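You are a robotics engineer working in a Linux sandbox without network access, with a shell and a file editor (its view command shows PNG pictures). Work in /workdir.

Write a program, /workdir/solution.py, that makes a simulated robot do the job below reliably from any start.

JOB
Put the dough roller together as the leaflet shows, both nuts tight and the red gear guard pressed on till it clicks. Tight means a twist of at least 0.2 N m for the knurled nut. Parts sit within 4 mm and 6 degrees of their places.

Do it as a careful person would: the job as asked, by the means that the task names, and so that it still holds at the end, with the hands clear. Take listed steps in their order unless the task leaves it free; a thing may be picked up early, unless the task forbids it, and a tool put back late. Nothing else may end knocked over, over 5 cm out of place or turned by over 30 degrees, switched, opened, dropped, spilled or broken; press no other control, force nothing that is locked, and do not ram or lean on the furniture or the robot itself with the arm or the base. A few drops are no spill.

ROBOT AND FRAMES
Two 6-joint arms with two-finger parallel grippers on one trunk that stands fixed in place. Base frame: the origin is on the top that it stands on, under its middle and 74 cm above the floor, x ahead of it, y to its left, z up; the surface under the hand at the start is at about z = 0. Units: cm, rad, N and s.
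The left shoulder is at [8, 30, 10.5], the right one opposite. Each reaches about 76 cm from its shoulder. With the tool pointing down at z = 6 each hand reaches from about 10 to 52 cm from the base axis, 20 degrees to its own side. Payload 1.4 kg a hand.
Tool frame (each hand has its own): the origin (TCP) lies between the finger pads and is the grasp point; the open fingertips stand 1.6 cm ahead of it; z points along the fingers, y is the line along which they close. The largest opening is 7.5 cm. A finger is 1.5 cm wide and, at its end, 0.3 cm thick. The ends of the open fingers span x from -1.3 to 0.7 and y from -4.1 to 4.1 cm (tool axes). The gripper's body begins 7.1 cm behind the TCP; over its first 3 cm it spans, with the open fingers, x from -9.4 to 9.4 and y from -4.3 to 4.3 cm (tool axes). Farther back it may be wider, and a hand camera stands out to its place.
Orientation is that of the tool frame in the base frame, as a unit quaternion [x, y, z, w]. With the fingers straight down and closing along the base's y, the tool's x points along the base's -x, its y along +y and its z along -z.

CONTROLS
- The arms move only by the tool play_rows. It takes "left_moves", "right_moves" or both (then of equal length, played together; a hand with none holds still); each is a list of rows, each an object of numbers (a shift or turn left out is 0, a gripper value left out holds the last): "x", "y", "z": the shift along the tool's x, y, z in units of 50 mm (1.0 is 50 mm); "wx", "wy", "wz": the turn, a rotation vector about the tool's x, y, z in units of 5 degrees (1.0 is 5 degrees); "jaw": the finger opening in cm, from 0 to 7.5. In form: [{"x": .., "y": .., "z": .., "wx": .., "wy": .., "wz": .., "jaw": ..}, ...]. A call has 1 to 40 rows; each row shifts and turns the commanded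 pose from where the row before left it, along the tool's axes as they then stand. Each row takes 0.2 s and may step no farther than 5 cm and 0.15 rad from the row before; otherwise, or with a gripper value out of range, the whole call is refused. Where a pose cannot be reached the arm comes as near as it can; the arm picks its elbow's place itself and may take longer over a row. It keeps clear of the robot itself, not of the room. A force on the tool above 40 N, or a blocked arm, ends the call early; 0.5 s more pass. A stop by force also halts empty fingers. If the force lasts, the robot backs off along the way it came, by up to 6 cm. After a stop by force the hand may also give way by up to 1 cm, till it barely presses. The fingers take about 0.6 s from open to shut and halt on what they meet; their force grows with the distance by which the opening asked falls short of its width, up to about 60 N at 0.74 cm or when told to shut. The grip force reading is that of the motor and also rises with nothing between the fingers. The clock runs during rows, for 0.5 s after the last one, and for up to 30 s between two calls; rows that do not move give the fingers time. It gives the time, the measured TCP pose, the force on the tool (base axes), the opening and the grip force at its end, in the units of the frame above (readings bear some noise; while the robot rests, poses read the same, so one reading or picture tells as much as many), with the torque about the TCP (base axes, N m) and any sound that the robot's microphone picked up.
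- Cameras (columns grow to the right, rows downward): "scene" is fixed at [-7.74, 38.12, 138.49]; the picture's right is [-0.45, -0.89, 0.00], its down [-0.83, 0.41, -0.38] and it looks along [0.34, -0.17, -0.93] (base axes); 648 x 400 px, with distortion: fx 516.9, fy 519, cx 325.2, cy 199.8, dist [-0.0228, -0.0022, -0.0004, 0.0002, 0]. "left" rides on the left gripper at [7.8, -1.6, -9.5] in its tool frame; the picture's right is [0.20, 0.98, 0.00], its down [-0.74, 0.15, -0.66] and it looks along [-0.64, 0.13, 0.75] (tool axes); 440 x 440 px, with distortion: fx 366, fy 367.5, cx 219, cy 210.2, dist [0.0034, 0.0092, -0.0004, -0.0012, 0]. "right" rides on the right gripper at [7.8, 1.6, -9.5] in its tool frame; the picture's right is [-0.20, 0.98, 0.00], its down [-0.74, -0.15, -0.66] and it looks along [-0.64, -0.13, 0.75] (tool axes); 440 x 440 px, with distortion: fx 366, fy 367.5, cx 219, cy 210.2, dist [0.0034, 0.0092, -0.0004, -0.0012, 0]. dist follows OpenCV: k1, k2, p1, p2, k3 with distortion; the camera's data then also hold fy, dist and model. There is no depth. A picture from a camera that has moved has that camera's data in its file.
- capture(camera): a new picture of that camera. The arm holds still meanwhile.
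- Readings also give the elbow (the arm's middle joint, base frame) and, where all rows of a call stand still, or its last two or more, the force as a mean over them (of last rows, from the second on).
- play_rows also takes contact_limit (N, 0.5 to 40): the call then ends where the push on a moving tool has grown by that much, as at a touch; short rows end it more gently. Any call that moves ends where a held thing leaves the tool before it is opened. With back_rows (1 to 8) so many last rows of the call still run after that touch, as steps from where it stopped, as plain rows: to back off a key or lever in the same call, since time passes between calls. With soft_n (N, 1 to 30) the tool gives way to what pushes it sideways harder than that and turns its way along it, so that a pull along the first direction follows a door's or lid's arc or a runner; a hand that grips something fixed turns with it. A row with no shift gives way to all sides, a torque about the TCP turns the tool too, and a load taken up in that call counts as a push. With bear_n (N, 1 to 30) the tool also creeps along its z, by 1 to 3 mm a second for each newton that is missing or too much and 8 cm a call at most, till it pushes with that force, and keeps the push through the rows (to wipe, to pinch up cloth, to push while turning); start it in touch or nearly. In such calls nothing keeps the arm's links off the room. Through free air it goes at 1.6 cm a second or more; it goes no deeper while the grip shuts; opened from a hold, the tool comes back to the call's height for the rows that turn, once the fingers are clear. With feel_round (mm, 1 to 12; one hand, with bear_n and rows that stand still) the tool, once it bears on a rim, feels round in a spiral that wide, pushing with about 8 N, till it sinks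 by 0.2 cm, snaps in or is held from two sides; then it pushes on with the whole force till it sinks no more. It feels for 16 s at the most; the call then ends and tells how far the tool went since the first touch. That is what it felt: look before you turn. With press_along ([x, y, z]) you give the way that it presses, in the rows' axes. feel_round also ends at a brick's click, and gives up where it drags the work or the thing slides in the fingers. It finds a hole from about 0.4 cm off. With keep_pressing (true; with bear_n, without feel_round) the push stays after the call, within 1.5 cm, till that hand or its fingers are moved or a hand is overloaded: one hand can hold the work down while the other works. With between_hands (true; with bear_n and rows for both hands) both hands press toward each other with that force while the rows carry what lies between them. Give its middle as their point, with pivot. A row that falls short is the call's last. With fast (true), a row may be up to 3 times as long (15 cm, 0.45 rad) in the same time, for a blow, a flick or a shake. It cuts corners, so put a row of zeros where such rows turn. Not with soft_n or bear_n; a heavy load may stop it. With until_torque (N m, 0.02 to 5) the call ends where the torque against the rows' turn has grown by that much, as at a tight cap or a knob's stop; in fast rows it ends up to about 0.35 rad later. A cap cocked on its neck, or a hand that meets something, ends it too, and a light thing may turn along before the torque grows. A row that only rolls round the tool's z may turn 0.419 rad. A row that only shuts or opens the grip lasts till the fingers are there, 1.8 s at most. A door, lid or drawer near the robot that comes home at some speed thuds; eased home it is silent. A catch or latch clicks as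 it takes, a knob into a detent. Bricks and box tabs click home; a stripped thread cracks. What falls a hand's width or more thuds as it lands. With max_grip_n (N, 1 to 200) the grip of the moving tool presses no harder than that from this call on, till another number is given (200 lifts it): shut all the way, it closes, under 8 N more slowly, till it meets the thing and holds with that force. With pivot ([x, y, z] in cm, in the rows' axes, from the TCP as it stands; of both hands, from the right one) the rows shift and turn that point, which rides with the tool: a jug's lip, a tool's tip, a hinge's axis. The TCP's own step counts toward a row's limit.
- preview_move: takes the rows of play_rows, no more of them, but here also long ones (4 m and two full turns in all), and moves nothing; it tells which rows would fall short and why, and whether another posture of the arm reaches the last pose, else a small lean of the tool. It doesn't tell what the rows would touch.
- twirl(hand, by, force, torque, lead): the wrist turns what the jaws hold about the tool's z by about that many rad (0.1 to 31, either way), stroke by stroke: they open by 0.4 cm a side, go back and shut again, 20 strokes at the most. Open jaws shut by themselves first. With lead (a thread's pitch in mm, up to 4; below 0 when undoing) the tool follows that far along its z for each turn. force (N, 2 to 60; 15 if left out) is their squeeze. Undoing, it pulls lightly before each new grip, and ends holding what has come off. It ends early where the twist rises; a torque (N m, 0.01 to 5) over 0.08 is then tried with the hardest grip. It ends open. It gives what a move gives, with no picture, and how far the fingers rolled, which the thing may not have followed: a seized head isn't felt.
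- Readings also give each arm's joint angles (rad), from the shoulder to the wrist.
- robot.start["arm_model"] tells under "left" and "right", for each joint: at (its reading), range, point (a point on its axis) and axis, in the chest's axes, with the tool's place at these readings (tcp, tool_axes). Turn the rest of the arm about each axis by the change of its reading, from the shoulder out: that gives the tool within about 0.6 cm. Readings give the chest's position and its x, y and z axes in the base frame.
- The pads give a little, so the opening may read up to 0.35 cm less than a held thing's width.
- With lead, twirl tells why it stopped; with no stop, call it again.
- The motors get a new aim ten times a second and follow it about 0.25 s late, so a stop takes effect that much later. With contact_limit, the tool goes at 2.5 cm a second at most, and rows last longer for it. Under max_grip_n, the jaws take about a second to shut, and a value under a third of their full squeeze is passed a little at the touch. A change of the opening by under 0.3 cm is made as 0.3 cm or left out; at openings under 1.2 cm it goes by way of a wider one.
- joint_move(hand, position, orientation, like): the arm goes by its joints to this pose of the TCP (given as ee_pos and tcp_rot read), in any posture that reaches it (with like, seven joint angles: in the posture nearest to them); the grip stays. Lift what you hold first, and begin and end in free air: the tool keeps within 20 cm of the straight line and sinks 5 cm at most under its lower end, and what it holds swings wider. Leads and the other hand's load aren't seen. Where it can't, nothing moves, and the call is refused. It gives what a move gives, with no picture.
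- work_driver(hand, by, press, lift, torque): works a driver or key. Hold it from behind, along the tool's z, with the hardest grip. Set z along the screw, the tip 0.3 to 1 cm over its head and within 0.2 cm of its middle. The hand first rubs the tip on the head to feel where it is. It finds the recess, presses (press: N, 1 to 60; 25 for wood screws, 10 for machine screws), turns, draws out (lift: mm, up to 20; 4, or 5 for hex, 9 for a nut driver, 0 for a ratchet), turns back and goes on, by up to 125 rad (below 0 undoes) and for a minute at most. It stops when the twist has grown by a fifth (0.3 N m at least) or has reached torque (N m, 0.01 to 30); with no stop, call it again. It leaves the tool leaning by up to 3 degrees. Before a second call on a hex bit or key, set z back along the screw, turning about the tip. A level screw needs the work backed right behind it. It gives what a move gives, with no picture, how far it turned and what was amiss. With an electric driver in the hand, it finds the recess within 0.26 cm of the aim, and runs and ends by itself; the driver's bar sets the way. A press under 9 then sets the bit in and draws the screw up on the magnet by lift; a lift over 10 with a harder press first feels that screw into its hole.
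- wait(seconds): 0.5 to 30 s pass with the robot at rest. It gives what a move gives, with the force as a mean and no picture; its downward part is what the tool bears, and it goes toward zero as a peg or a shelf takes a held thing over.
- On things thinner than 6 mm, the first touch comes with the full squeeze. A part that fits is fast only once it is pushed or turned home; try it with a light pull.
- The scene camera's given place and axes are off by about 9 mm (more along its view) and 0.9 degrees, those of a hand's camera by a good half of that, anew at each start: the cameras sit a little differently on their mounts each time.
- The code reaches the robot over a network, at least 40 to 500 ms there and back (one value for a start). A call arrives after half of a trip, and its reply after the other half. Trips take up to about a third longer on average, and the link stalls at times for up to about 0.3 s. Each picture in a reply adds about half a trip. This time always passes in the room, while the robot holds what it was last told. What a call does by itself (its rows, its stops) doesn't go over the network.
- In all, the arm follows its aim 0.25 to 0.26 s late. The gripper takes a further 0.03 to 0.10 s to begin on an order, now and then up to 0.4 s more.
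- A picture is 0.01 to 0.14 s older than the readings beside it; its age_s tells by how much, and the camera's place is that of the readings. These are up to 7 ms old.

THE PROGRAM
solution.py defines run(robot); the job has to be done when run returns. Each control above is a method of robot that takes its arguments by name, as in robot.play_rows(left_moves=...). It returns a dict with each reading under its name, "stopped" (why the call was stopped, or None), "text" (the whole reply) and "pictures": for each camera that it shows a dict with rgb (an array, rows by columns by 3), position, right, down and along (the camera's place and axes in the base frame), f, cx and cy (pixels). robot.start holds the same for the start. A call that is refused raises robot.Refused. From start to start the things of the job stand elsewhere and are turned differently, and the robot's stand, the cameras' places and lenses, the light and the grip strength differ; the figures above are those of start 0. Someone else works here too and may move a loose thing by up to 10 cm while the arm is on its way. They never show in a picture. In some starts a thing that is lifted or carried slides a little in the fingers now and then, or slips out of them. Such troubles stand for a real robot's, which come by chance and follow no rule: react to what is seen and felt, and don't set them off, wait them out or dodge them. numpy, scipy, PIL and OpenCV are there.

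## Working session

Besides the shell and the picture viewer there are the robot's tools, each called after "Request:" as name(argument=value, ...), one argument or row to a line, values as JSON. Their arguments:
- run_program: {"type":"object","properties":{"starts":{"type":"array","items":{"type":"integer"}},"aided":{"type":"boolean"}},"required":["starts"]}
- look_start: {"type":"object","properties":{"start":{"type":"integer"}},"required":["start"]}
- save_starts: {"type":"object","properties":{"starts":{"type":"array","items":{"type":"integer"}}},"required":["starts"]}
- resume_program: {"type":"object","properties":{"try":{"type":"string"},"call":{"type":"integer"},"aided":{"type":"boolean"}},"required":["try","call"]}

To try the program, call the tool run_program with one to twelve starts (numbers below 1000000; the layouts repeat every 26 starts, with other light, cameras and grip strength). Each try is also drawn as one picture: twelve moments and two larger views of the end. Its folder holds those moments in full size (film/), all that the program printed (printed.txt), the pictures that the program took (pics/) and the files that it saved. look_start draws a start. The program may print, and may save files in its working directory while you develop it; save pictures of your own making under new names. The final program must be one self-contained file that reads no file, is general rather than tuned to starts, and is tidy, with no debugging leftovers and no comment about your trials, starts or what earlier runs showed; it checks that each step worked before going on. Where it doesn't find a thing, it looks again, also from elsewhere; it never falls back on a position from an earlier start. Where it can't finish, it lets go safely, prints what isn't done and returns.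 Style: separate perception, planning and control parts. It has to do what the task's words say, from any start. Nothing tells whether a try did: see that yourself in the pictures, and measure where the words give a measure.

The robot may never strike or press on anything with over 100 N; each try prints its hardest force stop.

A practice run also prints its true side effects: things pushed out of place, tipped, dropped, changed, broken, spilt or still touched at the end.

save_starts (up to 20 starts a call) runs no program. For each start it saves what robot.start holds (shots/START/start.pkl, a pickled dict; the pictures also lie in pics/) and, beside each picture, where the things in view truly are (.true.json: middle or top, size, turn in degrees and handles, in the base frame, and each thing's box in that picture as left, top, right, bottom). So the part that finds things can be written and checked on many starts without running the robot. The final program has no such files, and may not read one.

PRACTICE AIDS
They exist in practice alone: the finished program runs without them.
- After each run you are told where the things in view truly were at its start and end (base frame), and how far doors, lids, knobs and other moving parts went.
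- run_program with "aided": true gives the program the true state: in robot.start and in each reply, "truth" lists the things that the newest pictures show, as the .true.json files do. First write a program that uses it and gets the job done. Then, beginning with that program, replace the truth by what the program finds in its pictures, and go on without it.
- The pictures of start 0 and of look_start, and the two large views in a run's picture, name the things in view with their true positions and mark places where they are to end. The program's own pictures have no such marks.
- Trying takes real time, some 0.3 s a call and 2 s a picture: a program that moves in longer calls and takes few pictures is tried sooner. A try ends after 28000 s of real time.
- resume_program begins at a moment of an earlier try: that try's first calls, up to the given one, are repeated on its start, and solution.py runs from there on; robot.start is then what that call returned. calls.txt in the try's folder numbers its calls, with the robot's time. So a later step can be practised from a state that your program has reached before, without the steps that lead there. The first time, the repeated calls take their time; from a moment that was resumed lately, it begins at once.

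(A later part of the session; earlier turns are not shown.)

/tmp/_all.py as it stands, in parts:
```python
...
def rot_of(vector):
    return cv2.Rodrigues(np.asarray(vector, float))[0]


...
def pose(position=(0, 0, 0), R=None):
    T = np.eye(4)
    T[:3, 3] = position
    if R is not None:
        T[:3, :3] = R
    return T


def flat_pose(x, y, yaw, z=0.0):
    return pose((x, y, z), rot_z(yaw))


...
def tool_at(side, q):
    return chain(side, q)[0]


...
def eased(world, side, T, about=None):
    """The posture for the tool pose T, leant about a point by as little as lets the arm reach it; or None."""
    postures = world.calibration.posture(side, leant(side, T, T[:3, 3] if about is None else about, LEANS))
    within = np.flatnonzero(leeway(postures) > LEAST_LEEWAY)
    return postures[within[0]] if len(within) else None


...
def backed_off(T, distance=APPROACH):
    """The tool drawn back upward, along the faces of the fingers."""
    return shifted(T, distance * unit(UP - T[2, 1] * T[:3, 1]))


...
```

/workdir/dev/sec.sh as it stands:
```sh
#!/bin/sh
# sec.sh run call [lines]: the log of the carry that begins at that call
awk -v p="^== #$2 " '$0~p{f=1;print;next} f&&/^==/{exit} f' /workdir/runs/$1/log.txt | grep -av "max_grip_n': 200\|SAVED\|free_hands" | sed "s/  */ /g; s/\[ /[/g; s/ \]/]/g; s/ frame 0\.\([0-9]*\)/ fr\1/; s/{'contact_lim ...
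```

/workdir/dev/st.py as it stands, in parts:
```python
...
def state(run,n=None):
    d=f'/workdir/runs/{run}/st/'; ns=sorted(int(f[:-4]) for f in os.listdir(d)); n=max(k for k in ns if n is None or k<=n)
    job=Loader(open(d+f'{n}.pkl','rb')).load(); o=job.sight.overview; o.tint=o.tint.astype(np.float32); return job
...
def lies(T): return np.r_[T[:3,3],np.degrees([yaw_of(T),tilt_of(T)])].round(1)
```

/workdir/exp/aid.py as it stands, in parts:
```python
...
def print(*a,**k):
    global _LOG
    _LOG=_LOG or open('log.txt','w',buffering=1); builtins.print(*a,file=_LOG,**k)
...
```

```bash
cd /workdir; sed -n 41,47p runs/028_start8/calls.txt | cut -c1-400; dev/sec.sh 028_start8 41 20; cat > dev/_c.py <<'E'
from st import *
job=state('028_start8',41); w=job.world
for t in w.things: print(t.kind.name,lies(t.pose))
g=pose((0,1.9,2.6),rot_of(np.radians([110.4,110.4,-29.6]))); T=flat_pose(61,-8,np.radians(139.5),-.3)@g
print(T.round(2)); q=eased(w,'right',backed_off(T)); print(q, tool_at('right',q)[:3,3], w.calibration.errors['right'])
E
cd dev; python _c.py; ls ../runs/028_start8/film | head -20
```

```text
41 95.1 s capture
42 99.6 s play_rows
43 101.1 s play_rows
44 102.5 s play_rows
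45 109.1 s play_rows
46 109.3 s capture
47 117.4 s play_rows
== #41 t95 carry short bearing right cost 6.6 final from [61. -8. -0.3 139.5 0.6] to [25.1 5.6 4.5 -175.2 0.] grip [0. 1.9 2.6 110.4 110.4 -29.6] 2.4
 #43 r {} r4 the force on the tool passed its limit at 40 N (the readings are from after the stop) [58.6, -8.76, 4.18] F [5.8, 2.3, 0.2] M [-0.02, 0.05, -0.02] o 4.21 
Setback: the right arm was stopped: stopped in row 4 (right hand): the force on the tool passed its limit at 40 N (the readings are from after the stop); the commanded po
 #48 recognise short bearing True 0.65/468 [62.3 -6.7 0.7 139. 2.5] UNLIKE
 #50 recognise short bearing True 0.62/422 [59.4 -8.6 -1.6 139.2 1.2] UNLIKE
 #52 recognise short bearing True 0.65/469 [61.2 -8.2 -1.2 139.6 0.9] 
leaflet [ 65.8  10.5  -0.  -91.1   0. ]
frame [18.   5.   0.   4.8  0. ]
plate [ 44.3 -17.3  -0.  128.6   0. ]
plate [ 53.8   5.7  -0.  107.1   0. ]
handwheel roll [ 43.4  38.4   4.6 -56.2   0. ]
plain roll [ 35.7  33.3   4.6 -55.9   0. ]
guard [ 22.4  29.3  -0.  -35.2   0. ]
roll rest [ 39.7  35.9   0.  123.1   0. ]
plate rest [ 45.9 -20.6  -0.   90.9   0. ]
rolling pin [ 66.9 -52.9   0.    0.    0. ]
cap [ 30.4 -23.8  -0.   95.    0. ]
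cap [50.2  3.7 -0.  25.   0. ]
short bearing [ 61.1  -7.2  -0.  135.    0. ]
tall bearing [ 41.3 -32.   -0.   15.    0. ]
tall bearing [ 31.2 -16.5  -0.  160.    0. ]
short bearing [10.9  4.7  4.6  5.5  1.3]
nut [ 38.8  15.3  -0.  -10.    0. ]
nut [ 40.    7.1  -0.  -10.    0. ]
[[-0.56 -0.76  0.32 59.77]
 [-0.66  0.65  0.38 -9.44]
 [-0.5  -0.   -0.87  2.3 ]
 [ 0.    0.    0.    1.  ]]
[ 0.343  1.032  0.546  1.008  1.304 -0.454] [60.228 -7.966  7.44 ] [-0.013  0.023  0.007  0.065  0.01  -0.019  0.713 -0.045 -0.086]
00_0s.png
01_46s.png
02_125s.png
03_202s.png
04_315s.png
05_559s.png
06_628s.png
07_844s.png
08_1001s.png
09_1159s.png
10_1406s.png
11_1500s.png
```

```bash
cd /workdir; ls; wc -l src/*.py; cat mk.sh; cat exp/aid.py
```

```text
dev
exp
mk.sh
old
pics
resume.txt
runs
shots
solution.py
src
start0
   246 src/a_geometry.py
   163 src/b_kinematics.py
   255 src/c_parts.py
   224 src/d_edges.py
   173 src/d_tints.py
    63 src/e_calibration.py
    99 src/f_world.py
   225 src/g_sight.py
   217 src/h_space.py
   261 src/i_grips.py
   196 src/j_arms.py
   155 src/k_scout.py
   186 src/l_handler.py
   129 src/m_job.py
  2592 total
#!/bin/sh
# mk.sh [final]: builds solution.py from src (with the dev spy unless "final")
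cd /workdir
if [ "$1" = final ]; then cat src/*.py > solution.py; else cat src/*.py exp/aid.py > solution.py; fi
python -c "import solution" && wc -l solution.py


# ---------------- dev only ----------------
import pickle, time, traceback, os, builtins, glob
_LOG=None
def print(*a,**k):
    global _LOG
    _LOG=_LOG or open('log.txt','w',buffering=1); builtins.print(*a,file=_LOG,**k)
np.set_printoptions(precision=2, suppress=True, linewidth=220)
cv2.setNumThreads(1)
class Spy:
    def __init__(s,robot): s.r=robot; s.start=robot.start; s.Refused=robot.Refused; s.n=0; s.loud=False; s.pics=0; s.t=0; s.last=robot.start
    def __getattr__(s,name):
        def f(**k):
            s.n+=1; r=getattr(s.r,name)(**k); s.t=r.get('time',s.t); s.pics+=len(r.get('pictures') or ())
            if name!='capture': s.last=r
            extra={a:v for a,v in r.items() if not a.startswith(('left_','right_','chest','truth','pict','text','time','stopped','taken','stops')) and 'allow' not in a}
            if name!='capture' and (r['stopped'] or extra or s.loud or name!='play_rows' or 'until_torque' in k or 'max_grip_n' in k):
                h='left' if 'left_moves' in k or k.get('hand')=='left' else 'right'
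                print(f'  #{s.n} {h[0]}',{a:v for a,v in k.items() if 'moves' not in a},'STOP:'+str(r['stopped']).replace('the force on the tool changed by as much as was asked','touch').replace('stopped in ','').split('; the commanded')[0][:120] if r['stopped'] else '',r[h+'_ee_pos'],'F',r[h+'_contact_force'],'M',r[h+'_wrist_torque'],'o',r[h+'_opening'],str(extra)[:200] if extra else '')
            return r
        return f
SPY=None
def brief(T): return np.r_[T[:3,3],np.degrees(rotvec(T[:3,:3]))]
def lies(T): return np.r_[T[:3,3],np.degrees([yaw_of(T),tilt_of(T)])].round(1)
def spy_on(cls,name,show,before=None):
    old=getattr(cls,name)
    def new(self,*a,**k):
        if before: before(self,*a)
        out=old(self,*a,**k)
        if show: show(self,out,*a)
        return out
    setattr(cls,name,new)
CPU=collections.Counter()
def timed(owner,name):
    old=getattr(owner,name) if owner else globals()[name]
    def new(*a,**k):
        t=time.process_time()
        try: return old(*a,**k)
        finally: CPU[name]+=time.process_time()-t
    setattr(owner,name,new) if owner else globals().__setitem__(name,new)
for o,n in ((None,'find_path'),(None,'best_hop'),(None,'viewpoint'),(None,'about_to_be_shut_in'),(None,'longest_stroke'),(None,'parking'),(Overview,'add'),(Overview,'take_stock'),(Sight,'look'),(Sight,'frame_in'),(Sight,'held_in'),(Sight,'recognise'),(Sight,'thing_in'),(Calibration,'solve'),(GripPlanner,'__init__')): timed(o,n)
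LASTFIT=[None]; FITS=[]
def _fit(f,out,*a): LASTFIT[0]=out; FITS.append((f,out))
spy_on(EdgeFitter,'refine',_fit)
def sup(): return '%.2f/%d'%max((f.support,f.count) for _,f in FITS) if FITS else '-'
def clear(*a): FITS.clear()
OVER={}
def overlay(pic,items):
    key=id(pic)
    if OVER.get('key')!=key or OVER['n']!=SPY.n: OVER.update(key=key,n=SPY.n,im=cv2.resize((255*(pic.rgb[...,::-1]/255.)**0.8).astype(np.uint8),None,fx=2,fy=2,interpolation=cv2.INTER_CUBIC))
    im=OVER['im']
    for f,T in items:
        i=f.in_view(T)
        if not len(i): continue
        uv,n=f.layout(T,i); d,w=f.offsets(uv,n,1.0)
        for (u,v),ww in zip((uv+.5)*2-.5,w): cv2.circle(im,(int(u*16),int(v*16)),12,(0,255,0) if ww>.4 else (0,0,255),-1,cv2.LINE_AA,4)
    os.makedirs('ov',exist_ok=True); cv2.imwrite(f'ov/{SPY.n}.jpg',im,[1,80])
def ov(s,p,t): overlay(p,[(s.fitter(p,t),p.local(t.pose))])
def show_held(s,out,p):
    h=s.world.holds[p.side]; print(f'  #{SPY.n} held {out} {sup()}',brief(h.pose)); ov(s,p,h.thing)
def show_thing(s,out,p,t,*a): print(f'  #{SPY.n} thing {t.kind.name} {out} {sup()}',lies(t.pose)); ov(s,p,t)
def show_rec(s,out,p,f,t): print(f'  #{SPY.n} recognise {t.kind.name} {out is not None} {sup()}',lies(t.pose if out is None else out),'' if out is None or t.kind.lie_alike(out,t.pose) else 'UNLIKE'); overlay(p,[(s.fitter(p,t),p.local(t.pose if out is None else out))])
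def show_frame(s,out,p):
    SUP[0]=sup(); ov(s,p,Thing(FRAME,out) if 0 else s.world.frame)
    if not s.world.holds[p.side]: print(f'  #{SPY.n} frame {p.side[0]} {sup()}',lies(out))
SUP=['']
spy_on(Sight,'held_in',show_held,clear); spy_on(Sight,'thing_in',show_thing,clear); spy_on(Sight,'recognise',show_rec,clear); spy_on(Sight,'frame_in',show_frame,clear)
spy_on(Sight,'off_seat',lambda s,out,*a: print('     off_seat',None if out is None else lies(out) if a[1].kind is NUT else brief(out)))
spy_on(Handler,'misplacement',lambda s,out,side,place: print(f'     off z{place[2,3]:.1f}',out[0],f'{out[1]/DEG:.1f}deg frame {SUP[0]} F',s.arms.forces[side]))
spy_on(World,'add',lambda w,out,k,T: print(f'  #{SPY.n} + {k.name}',lies(T)))
spy_on(World,'lose',lambda w,out,t: print(f'  #{SPY.n} - {t.kind.name}',lies(t.pose)))
spy_on(World,'drop',None,lambda w,side: print(f'  #{SPY.n} DROP {w.holds[side].thing.kind.name}',lies(w.holds[side].thing.pose),'in frame',lies(inv(w.frame.pose)@w.holds[side].thing.pose)))
spy_on(Arms,'tap',None,lambda a,side,T,way,depth,stir=0: print(f'  #{SPY.n+1} tap',stir or ''))
spy_on(Arms,'press_to_click',lambda a,out,side,d: print(f'  #{SPY.n} press {out}',a.read[side][:3,3]-P0[0],a.forces[side]),lambda a,side,d: P0.__setitem__(0,a.read[side][:3,3]))
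P0=[0]
spy_on(Job,'carry',None,lambda j,h: print(f'== #{SPY.n} t{SPY.t:.0f} carry {h.thing.kind.name} {h.side} cost {h.cost:.1f} {"final" if h.final else "stop"} from',lies(h.start),'to',lies(h.goal),'grip',brief(h.grip.pose).round(1),h.grip.width))
spy_on(Handler,'tighten',None,lambda h,side,step,stroke: print(f'== #{SPY.n} t{SPY.t:.0f} tighten {side} {len(stroke)}'))
spy_on(Scout,'hunt',None,lambda s,k: print(f'== #{SPY.n} hunt {k.name}'))
spy_on(Job,'free_hands',None,lambda j: print(f'  #{SPY.n} free_hands'))
KINDS=[k for g in BY_SIZE for k in g]; FLAT=[s for g in STAGES for s in g]; STATIC=KINDS+FLAT+[g for k in KINDS for g in k.grips+k.turning]; SID={id(o):i for i,o in enumerate(STATIC)}
CLASSES={n:c for n,c in list(globals().items()) if isinstance(c,type) and n in 'Job World Arms Sight Scout Handler Overview Picture Calibration Thing Hold Hop Fit Grip'.split()}
class Saver(pickle.Pickler):
    def persistent_id(s,o): return 'spy' if isinstance(o,Spy) else SID[id(o)] if id(o) in SID else 'c'+o.__name__ if isinstance(o,type) and CLASSES.get(o.__name__) is o else None
    def reducer_override(s,o): return (blank,(type(o),),{k:v for k,v in vars(o).items() if k not in('smooth','slope_x','slope_y','grain','edge_maps')}) if type(o).__name__ in CLASSES and not isinstance(o,type) else NotImplemented
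import copyreg
def blank(c): return c.__new__(c)
blank=copyreg.__newobj__
class Loader(pickle.Unpickler):
    def persistent_load(s,i): return SPY if i=='spy' else STATIC[i] if isinstance(i,int) else CLASSES[i[1:]]
def save(job,*a):
    os.makedirs('st',exist_ok=True); o=job.sight.overview; t=o.tint; o.tint=t.astype(np.float16)
    with open(f'st/{SPY.n}.pkl','wb') as f: Saver(f).dump(job)
    o.tint=t; print(f'SAVED {SPY.n} t{SPY.t:.0f} cpu {time.process_time():.0f}')
def load(path):
    job=Loader(open(path,'rb')).load(); o=job.sight.overview; o.tint=o.tint.astype(np.float32); return job
spy_on(Job,'advance',None,save)
spy_on(Arms,'settle',lambda a,out,side,T,*l: out>0.35 and print(f'  #{SPY.n} settle miss',a.world.tool(side)[:3,3]-T[:3,3],l,a.forces[side]))
spy_on(Arms,'feel_to',lambda a,out,side,T,*l: out and distance(a.world.tool(side),T)[0]>0.45 and print(f'  #{SPY.n} felt miss',a.world.tool(side)[:3,3]-T[:3,3],a.forces[side]))
class Enough(BaseException): pass
def _cap(job):
    if SPY.t>2000 or job.setbacks>=CAP_SETBACKS: raise Enough()
CAP_SETBACKS=7
spy_on(Job,'advance',None,_cap)
def traced(name):
    old=getattr(Job,name)
    def new(s,*a):
        try: return old(s,*a)
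        except Setback: raise
        except Exception: print(traceback.format_exc()); builtins.print('BUG'); raise
    setattr(Job,name,new)
traced('advance'); traced('free_hands')
def run(robot):
    global SPY
    SPY=Spy(robot)
    try:
        if robot.start['time']>0.5:
            path=open('/workdir/resume.txt').read().strip(); SPY.n=int(path.split('/')[-1][:-4]); job=load(path); job.scout.survey=lambda: None
            job.arms.take(robot.start) if 'left_ee_pos' in robot.start else 0
        else: job=Job(SPY)
        job.run(); save(job)
    except Enough: print('Not done: gave up (dev)'); builtins.print('GAVE UP')
    except Exception: print(traceback.format_exc()); builtins.print('CRASH')
    print('END calls',SPY.n,'pics',SPY.pics,'t',SPY.t,'cpu',round(time.process_time()),{k:round(v) for k,v in CPU.items()})
```

```bash
cd /workdir; cat src/g_sight.py
```

```text
# ======================================================================================
# Perception: keeping what is known up to date
# ======================================================================================

def size_rank(thing):
    return next(rank for rank, group in enumerate(BY_SIZE) if thing.kind in group)


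class Overview:
    """The table as the fixed camera has shown it. Where an arm is in the way, an earlier picture fills in."""

    def __init__(self, world, shot):
        self.world, self.picture, self.refuted = world, Picture(shot), []
        self.tint, self.known = np.zeros(self.picture.rgb.shape, np.float32), np.zeros(self.picture.veil.shape, bool)
        self.register()
        self.add(shot)

    def robot_solids(self):
        world = self.world
        arms = [arm_solids(side, world.postures[side] + world.calibration.errors[side][:6], world.openings[side]) for side in SIDES]
        return sum(arms + [hold.thing.bulk for hold in world.holds.values() if hold], MAST)

    def register(self):
        """Corrects the camera's given pose by where the robot's feet show."""
        picture, given = self.picture, inv(self.picture.pose)
        fitter = EdgeFitter(picture, FEET)
        picture.veil = picture.silhouette(self.robot_solids(), given)
        T = fitter.slide(given, 22)
        picture.veil = picture.silhouette(self.robot_solids(), T)
        trust = carried(firmness(0.6, 0.6, 0.9, 0.01, 0.01, 0.01), given)
        picture.pose = inv(fitter.refine(T, given, trust, (3, 2, 1.4, 1, 0.8)).pose)

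    def add(self, shot):
        picture = Picture(shot)
        picture.pose = self.picture.pose
        picture.veil = picture.silhouette(self.robot_solids() + COLUMNS + FEET.solids, inv(picture.pose), 4)
        fresh = picture.veil == 0
        self.tint[fresh], self.known[fresh] = tints_of(picture)[fresh], True
        self.world.outline = table_outline(picture, self.tint, self.known)
        grid = np.array([(x, y, 0) for x in range(-4, 72, 2) for y in range(-90, 91, 2)], float)
        out = np.min([np.linalg.norm(grid[:, :2] - shoulder(side)[:2], axis=1) for side in SIDES], 0)
        self.world.spots = grid[(out > 8) & (out < 62) & (depth_within(self.world.outline, grid) > 1)]

    def forget(self, thing):
        """Drops what the pictures showed of a thing, as it is about to be elsewhere."""
        self.known[self.picture.silhouette(thing.bulk, inv(self.picture.pose), 4) > 0] = False

    def shows(self, places):
        """Which places on the table have been seen, with nothing in front of them."""
        self.picture.veil = self.picture.silhouette([solid for thing in self.world.things if thing.kind is not LEAFLET
                                                     for solid in thing.bulk], inv(self.picture.pose), 2) | ~self.known
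        return self.picture.shows(self.picture.project(places))

    def take_stock(self):
        """Strikes off the things that the pictures no longer bear out, and searches for the missing ones."""
        world = self.world
        finder = Finder(self.picture, self.tint, self.known, world.outline)
        for thing in world.seated.values():
            finder.claim(thing)
        for thing in sorted(world.things, key=size_rank):
            if thing not in world.seated.values() and not world.is_held(thing):
                here, near = (finder.match(thing.kind, thing.pose, reach) for reach in (0.8, 3))
                least = max(Finder.GOOD, 0.75 * near.quality) if thing.kind is FRAME or not thing.exact else 0
                if here.seen > 0.5 and here.quality < least:
                    world.lose(thing)
                else:
                    finder.claim(thing)
        for find in finder.search(world.missing(), world.strayed, self.refuted):
            world.add(find.kind, find.pose)


class Sight:
    """Takes pictures and measures things in them."""

    FOUND, SURE = 0.4, 0.48

    def __init__(self, robot, world, arms):
        self.robot, self.world, self.arms = robot, world, arms
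        self.overview = Overview(world, robot.start['pictures']['scene'])
        self.given, self.mounts, self.finger_shots = {}, {}, {side: [] for side in SIDES}
        for side in SIDES:
            picture = Picture(robot.start['pictures'][side])
            self.given[side] = inv(arms.read[side]) @ picture.pose
            self.learn_mount(side, picture)

    def overlook(self):
        self.overview.add(self.robot.capture(camera='scene')['pictures']['scene'])

    def learn_mount(self, side, picture):
        self.finger_shots[side].append(finger_fit(picture, self.given[side], self.world.openings[side]))
        self.mounts[side] = find_mount(self.given[side], self.finger_shots[side])

    def look(self, side):
        picture = Picture(self.robot.capture(camera=side)['pictures'][side])
        self.arms.note(side, picture.pose @ inv(self.given[side]))
        if not self.world.holds[side] and len(self.finger_shots[side]) < 8 and self.world.openings[side] > 3:
            self.learn_mount(side, picture)
        picture.side = side
        picture.pose = self.world.tool(side) @ self.mounts[side]
        picture.veil = picture.silhouette(fingers(round(self.world.openings[side], 1)).solids, inv(self.mounts[side]), 3)
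        picture.veil[385:] = 1
        return picture

    def finder(self, picture):
        small, other = picture.halved(), other_side(picture.side)
        robot = COLUMNS + FEET.solids + MAST + arm_solids(other, self.world.postures[other], self.world.openings[other])
        ahead = [solid for solid in robot if apply(inv(small.pose), solid.corners)[:, 2].min() > 1]
        small.veil |= small.silhouette(ahead, inv(small.pose), 2)
        return Finder(small, tints_of(small), small.veil == 0, self.world.outline)

    def fitter(self, picture, thing):
        """An edge fitter for a thing, which leaves out what other things hide of it."""
        eye, reach = picture.pose[:3, 3], thing.kind.shape.radius
        way, screens = thing.middle - eye, []
        for other in self.world.things:
            along = np.clip((other.middle - eye) @ way / (way @ way), 0, 1)
            if other is not thing and other.exact and np.linalg.norm(eye + along * way - other.middle) < reach + other.kind.shape.radius:
                screens.append((other.kind.shape, picture.local(other.pose)))
        return EdgeFitter(picture, thing.kind.shape, screens)

    def frame_in(self, picture):
        """Measures the frame and learns from it where the hand is. Returns the frame's pose as this picture has it,
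        or as it was known if the picture does not show it well."""
        world, side = self.world, picture.side
        fitter, T = self.fitter(picture, world.frame), picture.local(world.frame.pose)
        for loose in (False, True)[world.calibration.count(side) < 3:]:
            if loose:
                fit = fitter.refine(fitter.slide(T, 70), T, firmness(2, 2, 2, 0.1, 0.1, 0.1), (8, 6, 4, 3, 2, 1.4, 1, 0.8))
            else:
                fit = fitter.refine(T, T, firmness(0.4, 0.4, 0.4, 0.02, 0.02, 0.02))
            if fit.support > self.FOUND and fit.count > 150:
                world.calibration.add(side, world.postures[side], self.mounts[side] @ fit.pose, fit.information)
                world.frame.exact = True
                world.refresh()
                picture.pose = world.tool(side) @ self.mounts[side]
                return picture.pose @ fit.pose
        return world.frame.pose

    def held_in(self, picture):
        """Checks how the held part sits between the fingers, and follows it if it has slid. Returns whether it was found."""
        hold, mount = self.world.holds[picture.side], self.mounts[picture.side]
        fitter, T = self.fitter(picture, hold.thing), inv(mount) @ hold.pose
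        trust = carried(firmness(0.4, 0.05, 0.3, 0.01, 0.1, 0.01), hold.pose)
        best = fitter.refine(T, T, firmness(*[1e-5] * 6), (0.8,))
        for start, blurs in ((T, (3, 2, 1.4, 1, 0.8)), (fitter.slide(T, 40), (6, 4, 3, 2, 1.4, 1, 0.8))):
            fit = fitter.refine(start, T, trust, blurs)
            if fit.support > max(0.35, best.support + 0.03):
                best, hold.pose = fit, hold.thing.kind.twin_nearest(mount @ fit.pose, hold.pose)
        self.world.refresh()
        return best.support > 0.3

    def rest_fit(self, picture, thing, T, slant=0.02, reach=0):
        """The fit, in the base frame, of a thing that lies about at the pose T, give or take a slant. The smaller the
        thing shows, the less its size says about its distance, and the more its expected height counts."""
        fitter, start, shape = self.fitter(picture, thing), picture.local(T), thing.kind.shape
        trust = carried(firmness(1.5, 1.5, 0.4 + 4 * slant, slant, slant, 0.2), pose(R=T[:3, :3]))
        fit = fitter.refine(fitter.slide(start, reach) if reach else start, start, trust, (6, 4, 3, 2, 1.4, 1, 0.8))
        ray = picture.pose[:3, :3] @ apply(fit.pose, shape.middle)
        excess = picture.pose[2, 3] + ray[2] - apply(T, shape.middle)[2]
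        doubt = (0.4 * (ray @ ray) / (picture.focal[0] * shape.radius) / (0.25 + slant * shape.radius)) ** 2
        fit.pose = shifted(picture.pose @ fit.pose, -ray * excess / min(ray[2], -5) * doubt / (1 + doubt))
        return fit

    def thing_in(self, picture, thing, reaches=(0,), support=FOUND):
        """Measures a thing within so many pixels of where it is thought to be. Returns whether it was found."""
        fit = max((self.rest_fit(picture, thing, thing.pose, reach=reach) for reach in reaches), key=lambda fit: fit.support)
        if fit.support > support:
            thing.pose, thing.exact = thing.kind.twin_nearest(fit.pose, thing.pose), True
        return fit.support > support

    def is_gone(self, side, thing):
        """Measures a thing that the hand is about to grip. Returns whether the camera shows that it is not there."""
        picture = self.look(side)
        in_view = len(self.fitter(picture, thing).in_view(picture.local(thing.pose))) > 70
        return in_view and not self.thing_in(picture, thing, (0, 14, 40), self.SURE)

    def recognise(self, picture, finder, thing):
        """How a loose thing lies, by its paint and its edges; None if it is not to be seen."""
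        kind, found, best = thing.kind, None, 0
        finds = finder.finds_at(kind, finder.picture.project(thing.middle), 2.5, kind.ways if kind in self.world.strayed else kind.usual)
        starts = [turned(find.pose, apply(find.pose, kind.shape.middle), yaw) for find in finds
                  if find.quality > 0.3 and find.score > 0.6 * finds[0].score for yaw in np.arange(0, kind.period(find.pose), np.pi)]
        for start, slant in itertools.product(starts + [thing.pose], (0.02, 0.15)):
            fit = self.rest_fit(picture, thing, start, slant, 14 * (start is thing.pose))
            paint = finder.match(kind, fit.pose, 0.1)
            merit = fit.support + 0.5 * paint.score / max(finds[0].score, 1) - 0.3 * slant + 0.03 * kind.is_upright(fit.pose)
            if merit > best and fit.support > (self.FOUND if paint.quality > 0.5 else self.SURE):
                found, best = fit.pose, merit
        return found

    def recognise_around(self, side, target):
        """Measures what lies close to a loose part, and returns how the part itself lies, if it is to be seen."""
        picture, near = self.look(side), Space([target.bulk])
        finder = self.finder(picture)
        for thing in sorted(self.world.things, key=size_rank):
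            if thing is not target and thing.kind is not LEAFLET and near.gaps(apply(thing.pose, part_skin(thing.kind, 1.5))) < Space.FAR:
                if not thing.exact and finder.match(thing.kind, thing.pose, 0).seen > 0.75:
                    T = self.recognise(picture, finder, thing)
                    if T is not None and thing.kind.lie_alike(T, thing.pose):
                        thing.pose, thing.exact = T, True
                if thing.exact:
                    finder.claim(thing)
        return self.recognise(picture, finder, target)

    def search_with(self, side):
        """Searches a hand's view for the missing things. Returns which of the table's spots it showed."""
        picture, world = self.look(side), self.world
        finder = self.finder(picture)
        for thing in world.things:
            finder.claim(thing)
        finder.picture.veil = np.uint8(finder.scores['known'] == 0)
        for find in finder.search([kind for kind in world.missing() if kind.grips or kind is FRAME], world.missing()):
            if find.seen > 0.4:
                world.add(find.kind, find.pose)
        near = np.linalg.norm(world.spots - picture.pose[:3, 3], axis=1) < 60
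        return near & finder.picture.shows(finder.picture.project(world.spots), 15)

    def off_seat(self, side, step, thing, support=FOUND):
        """Looks for a part at a step's seat. Returns its pose in the seat's axes, or None if it is not to be seen there."""
        picture = self.look(side)
        seat = self.frame_in(picture) @ step.seat
        thing.pose = shifted(seat, UP * self.world.slack.get(step, 0))
        return inv(seat) @ thing.pose if self.thing_in(picture, thing, support=support) else None
```

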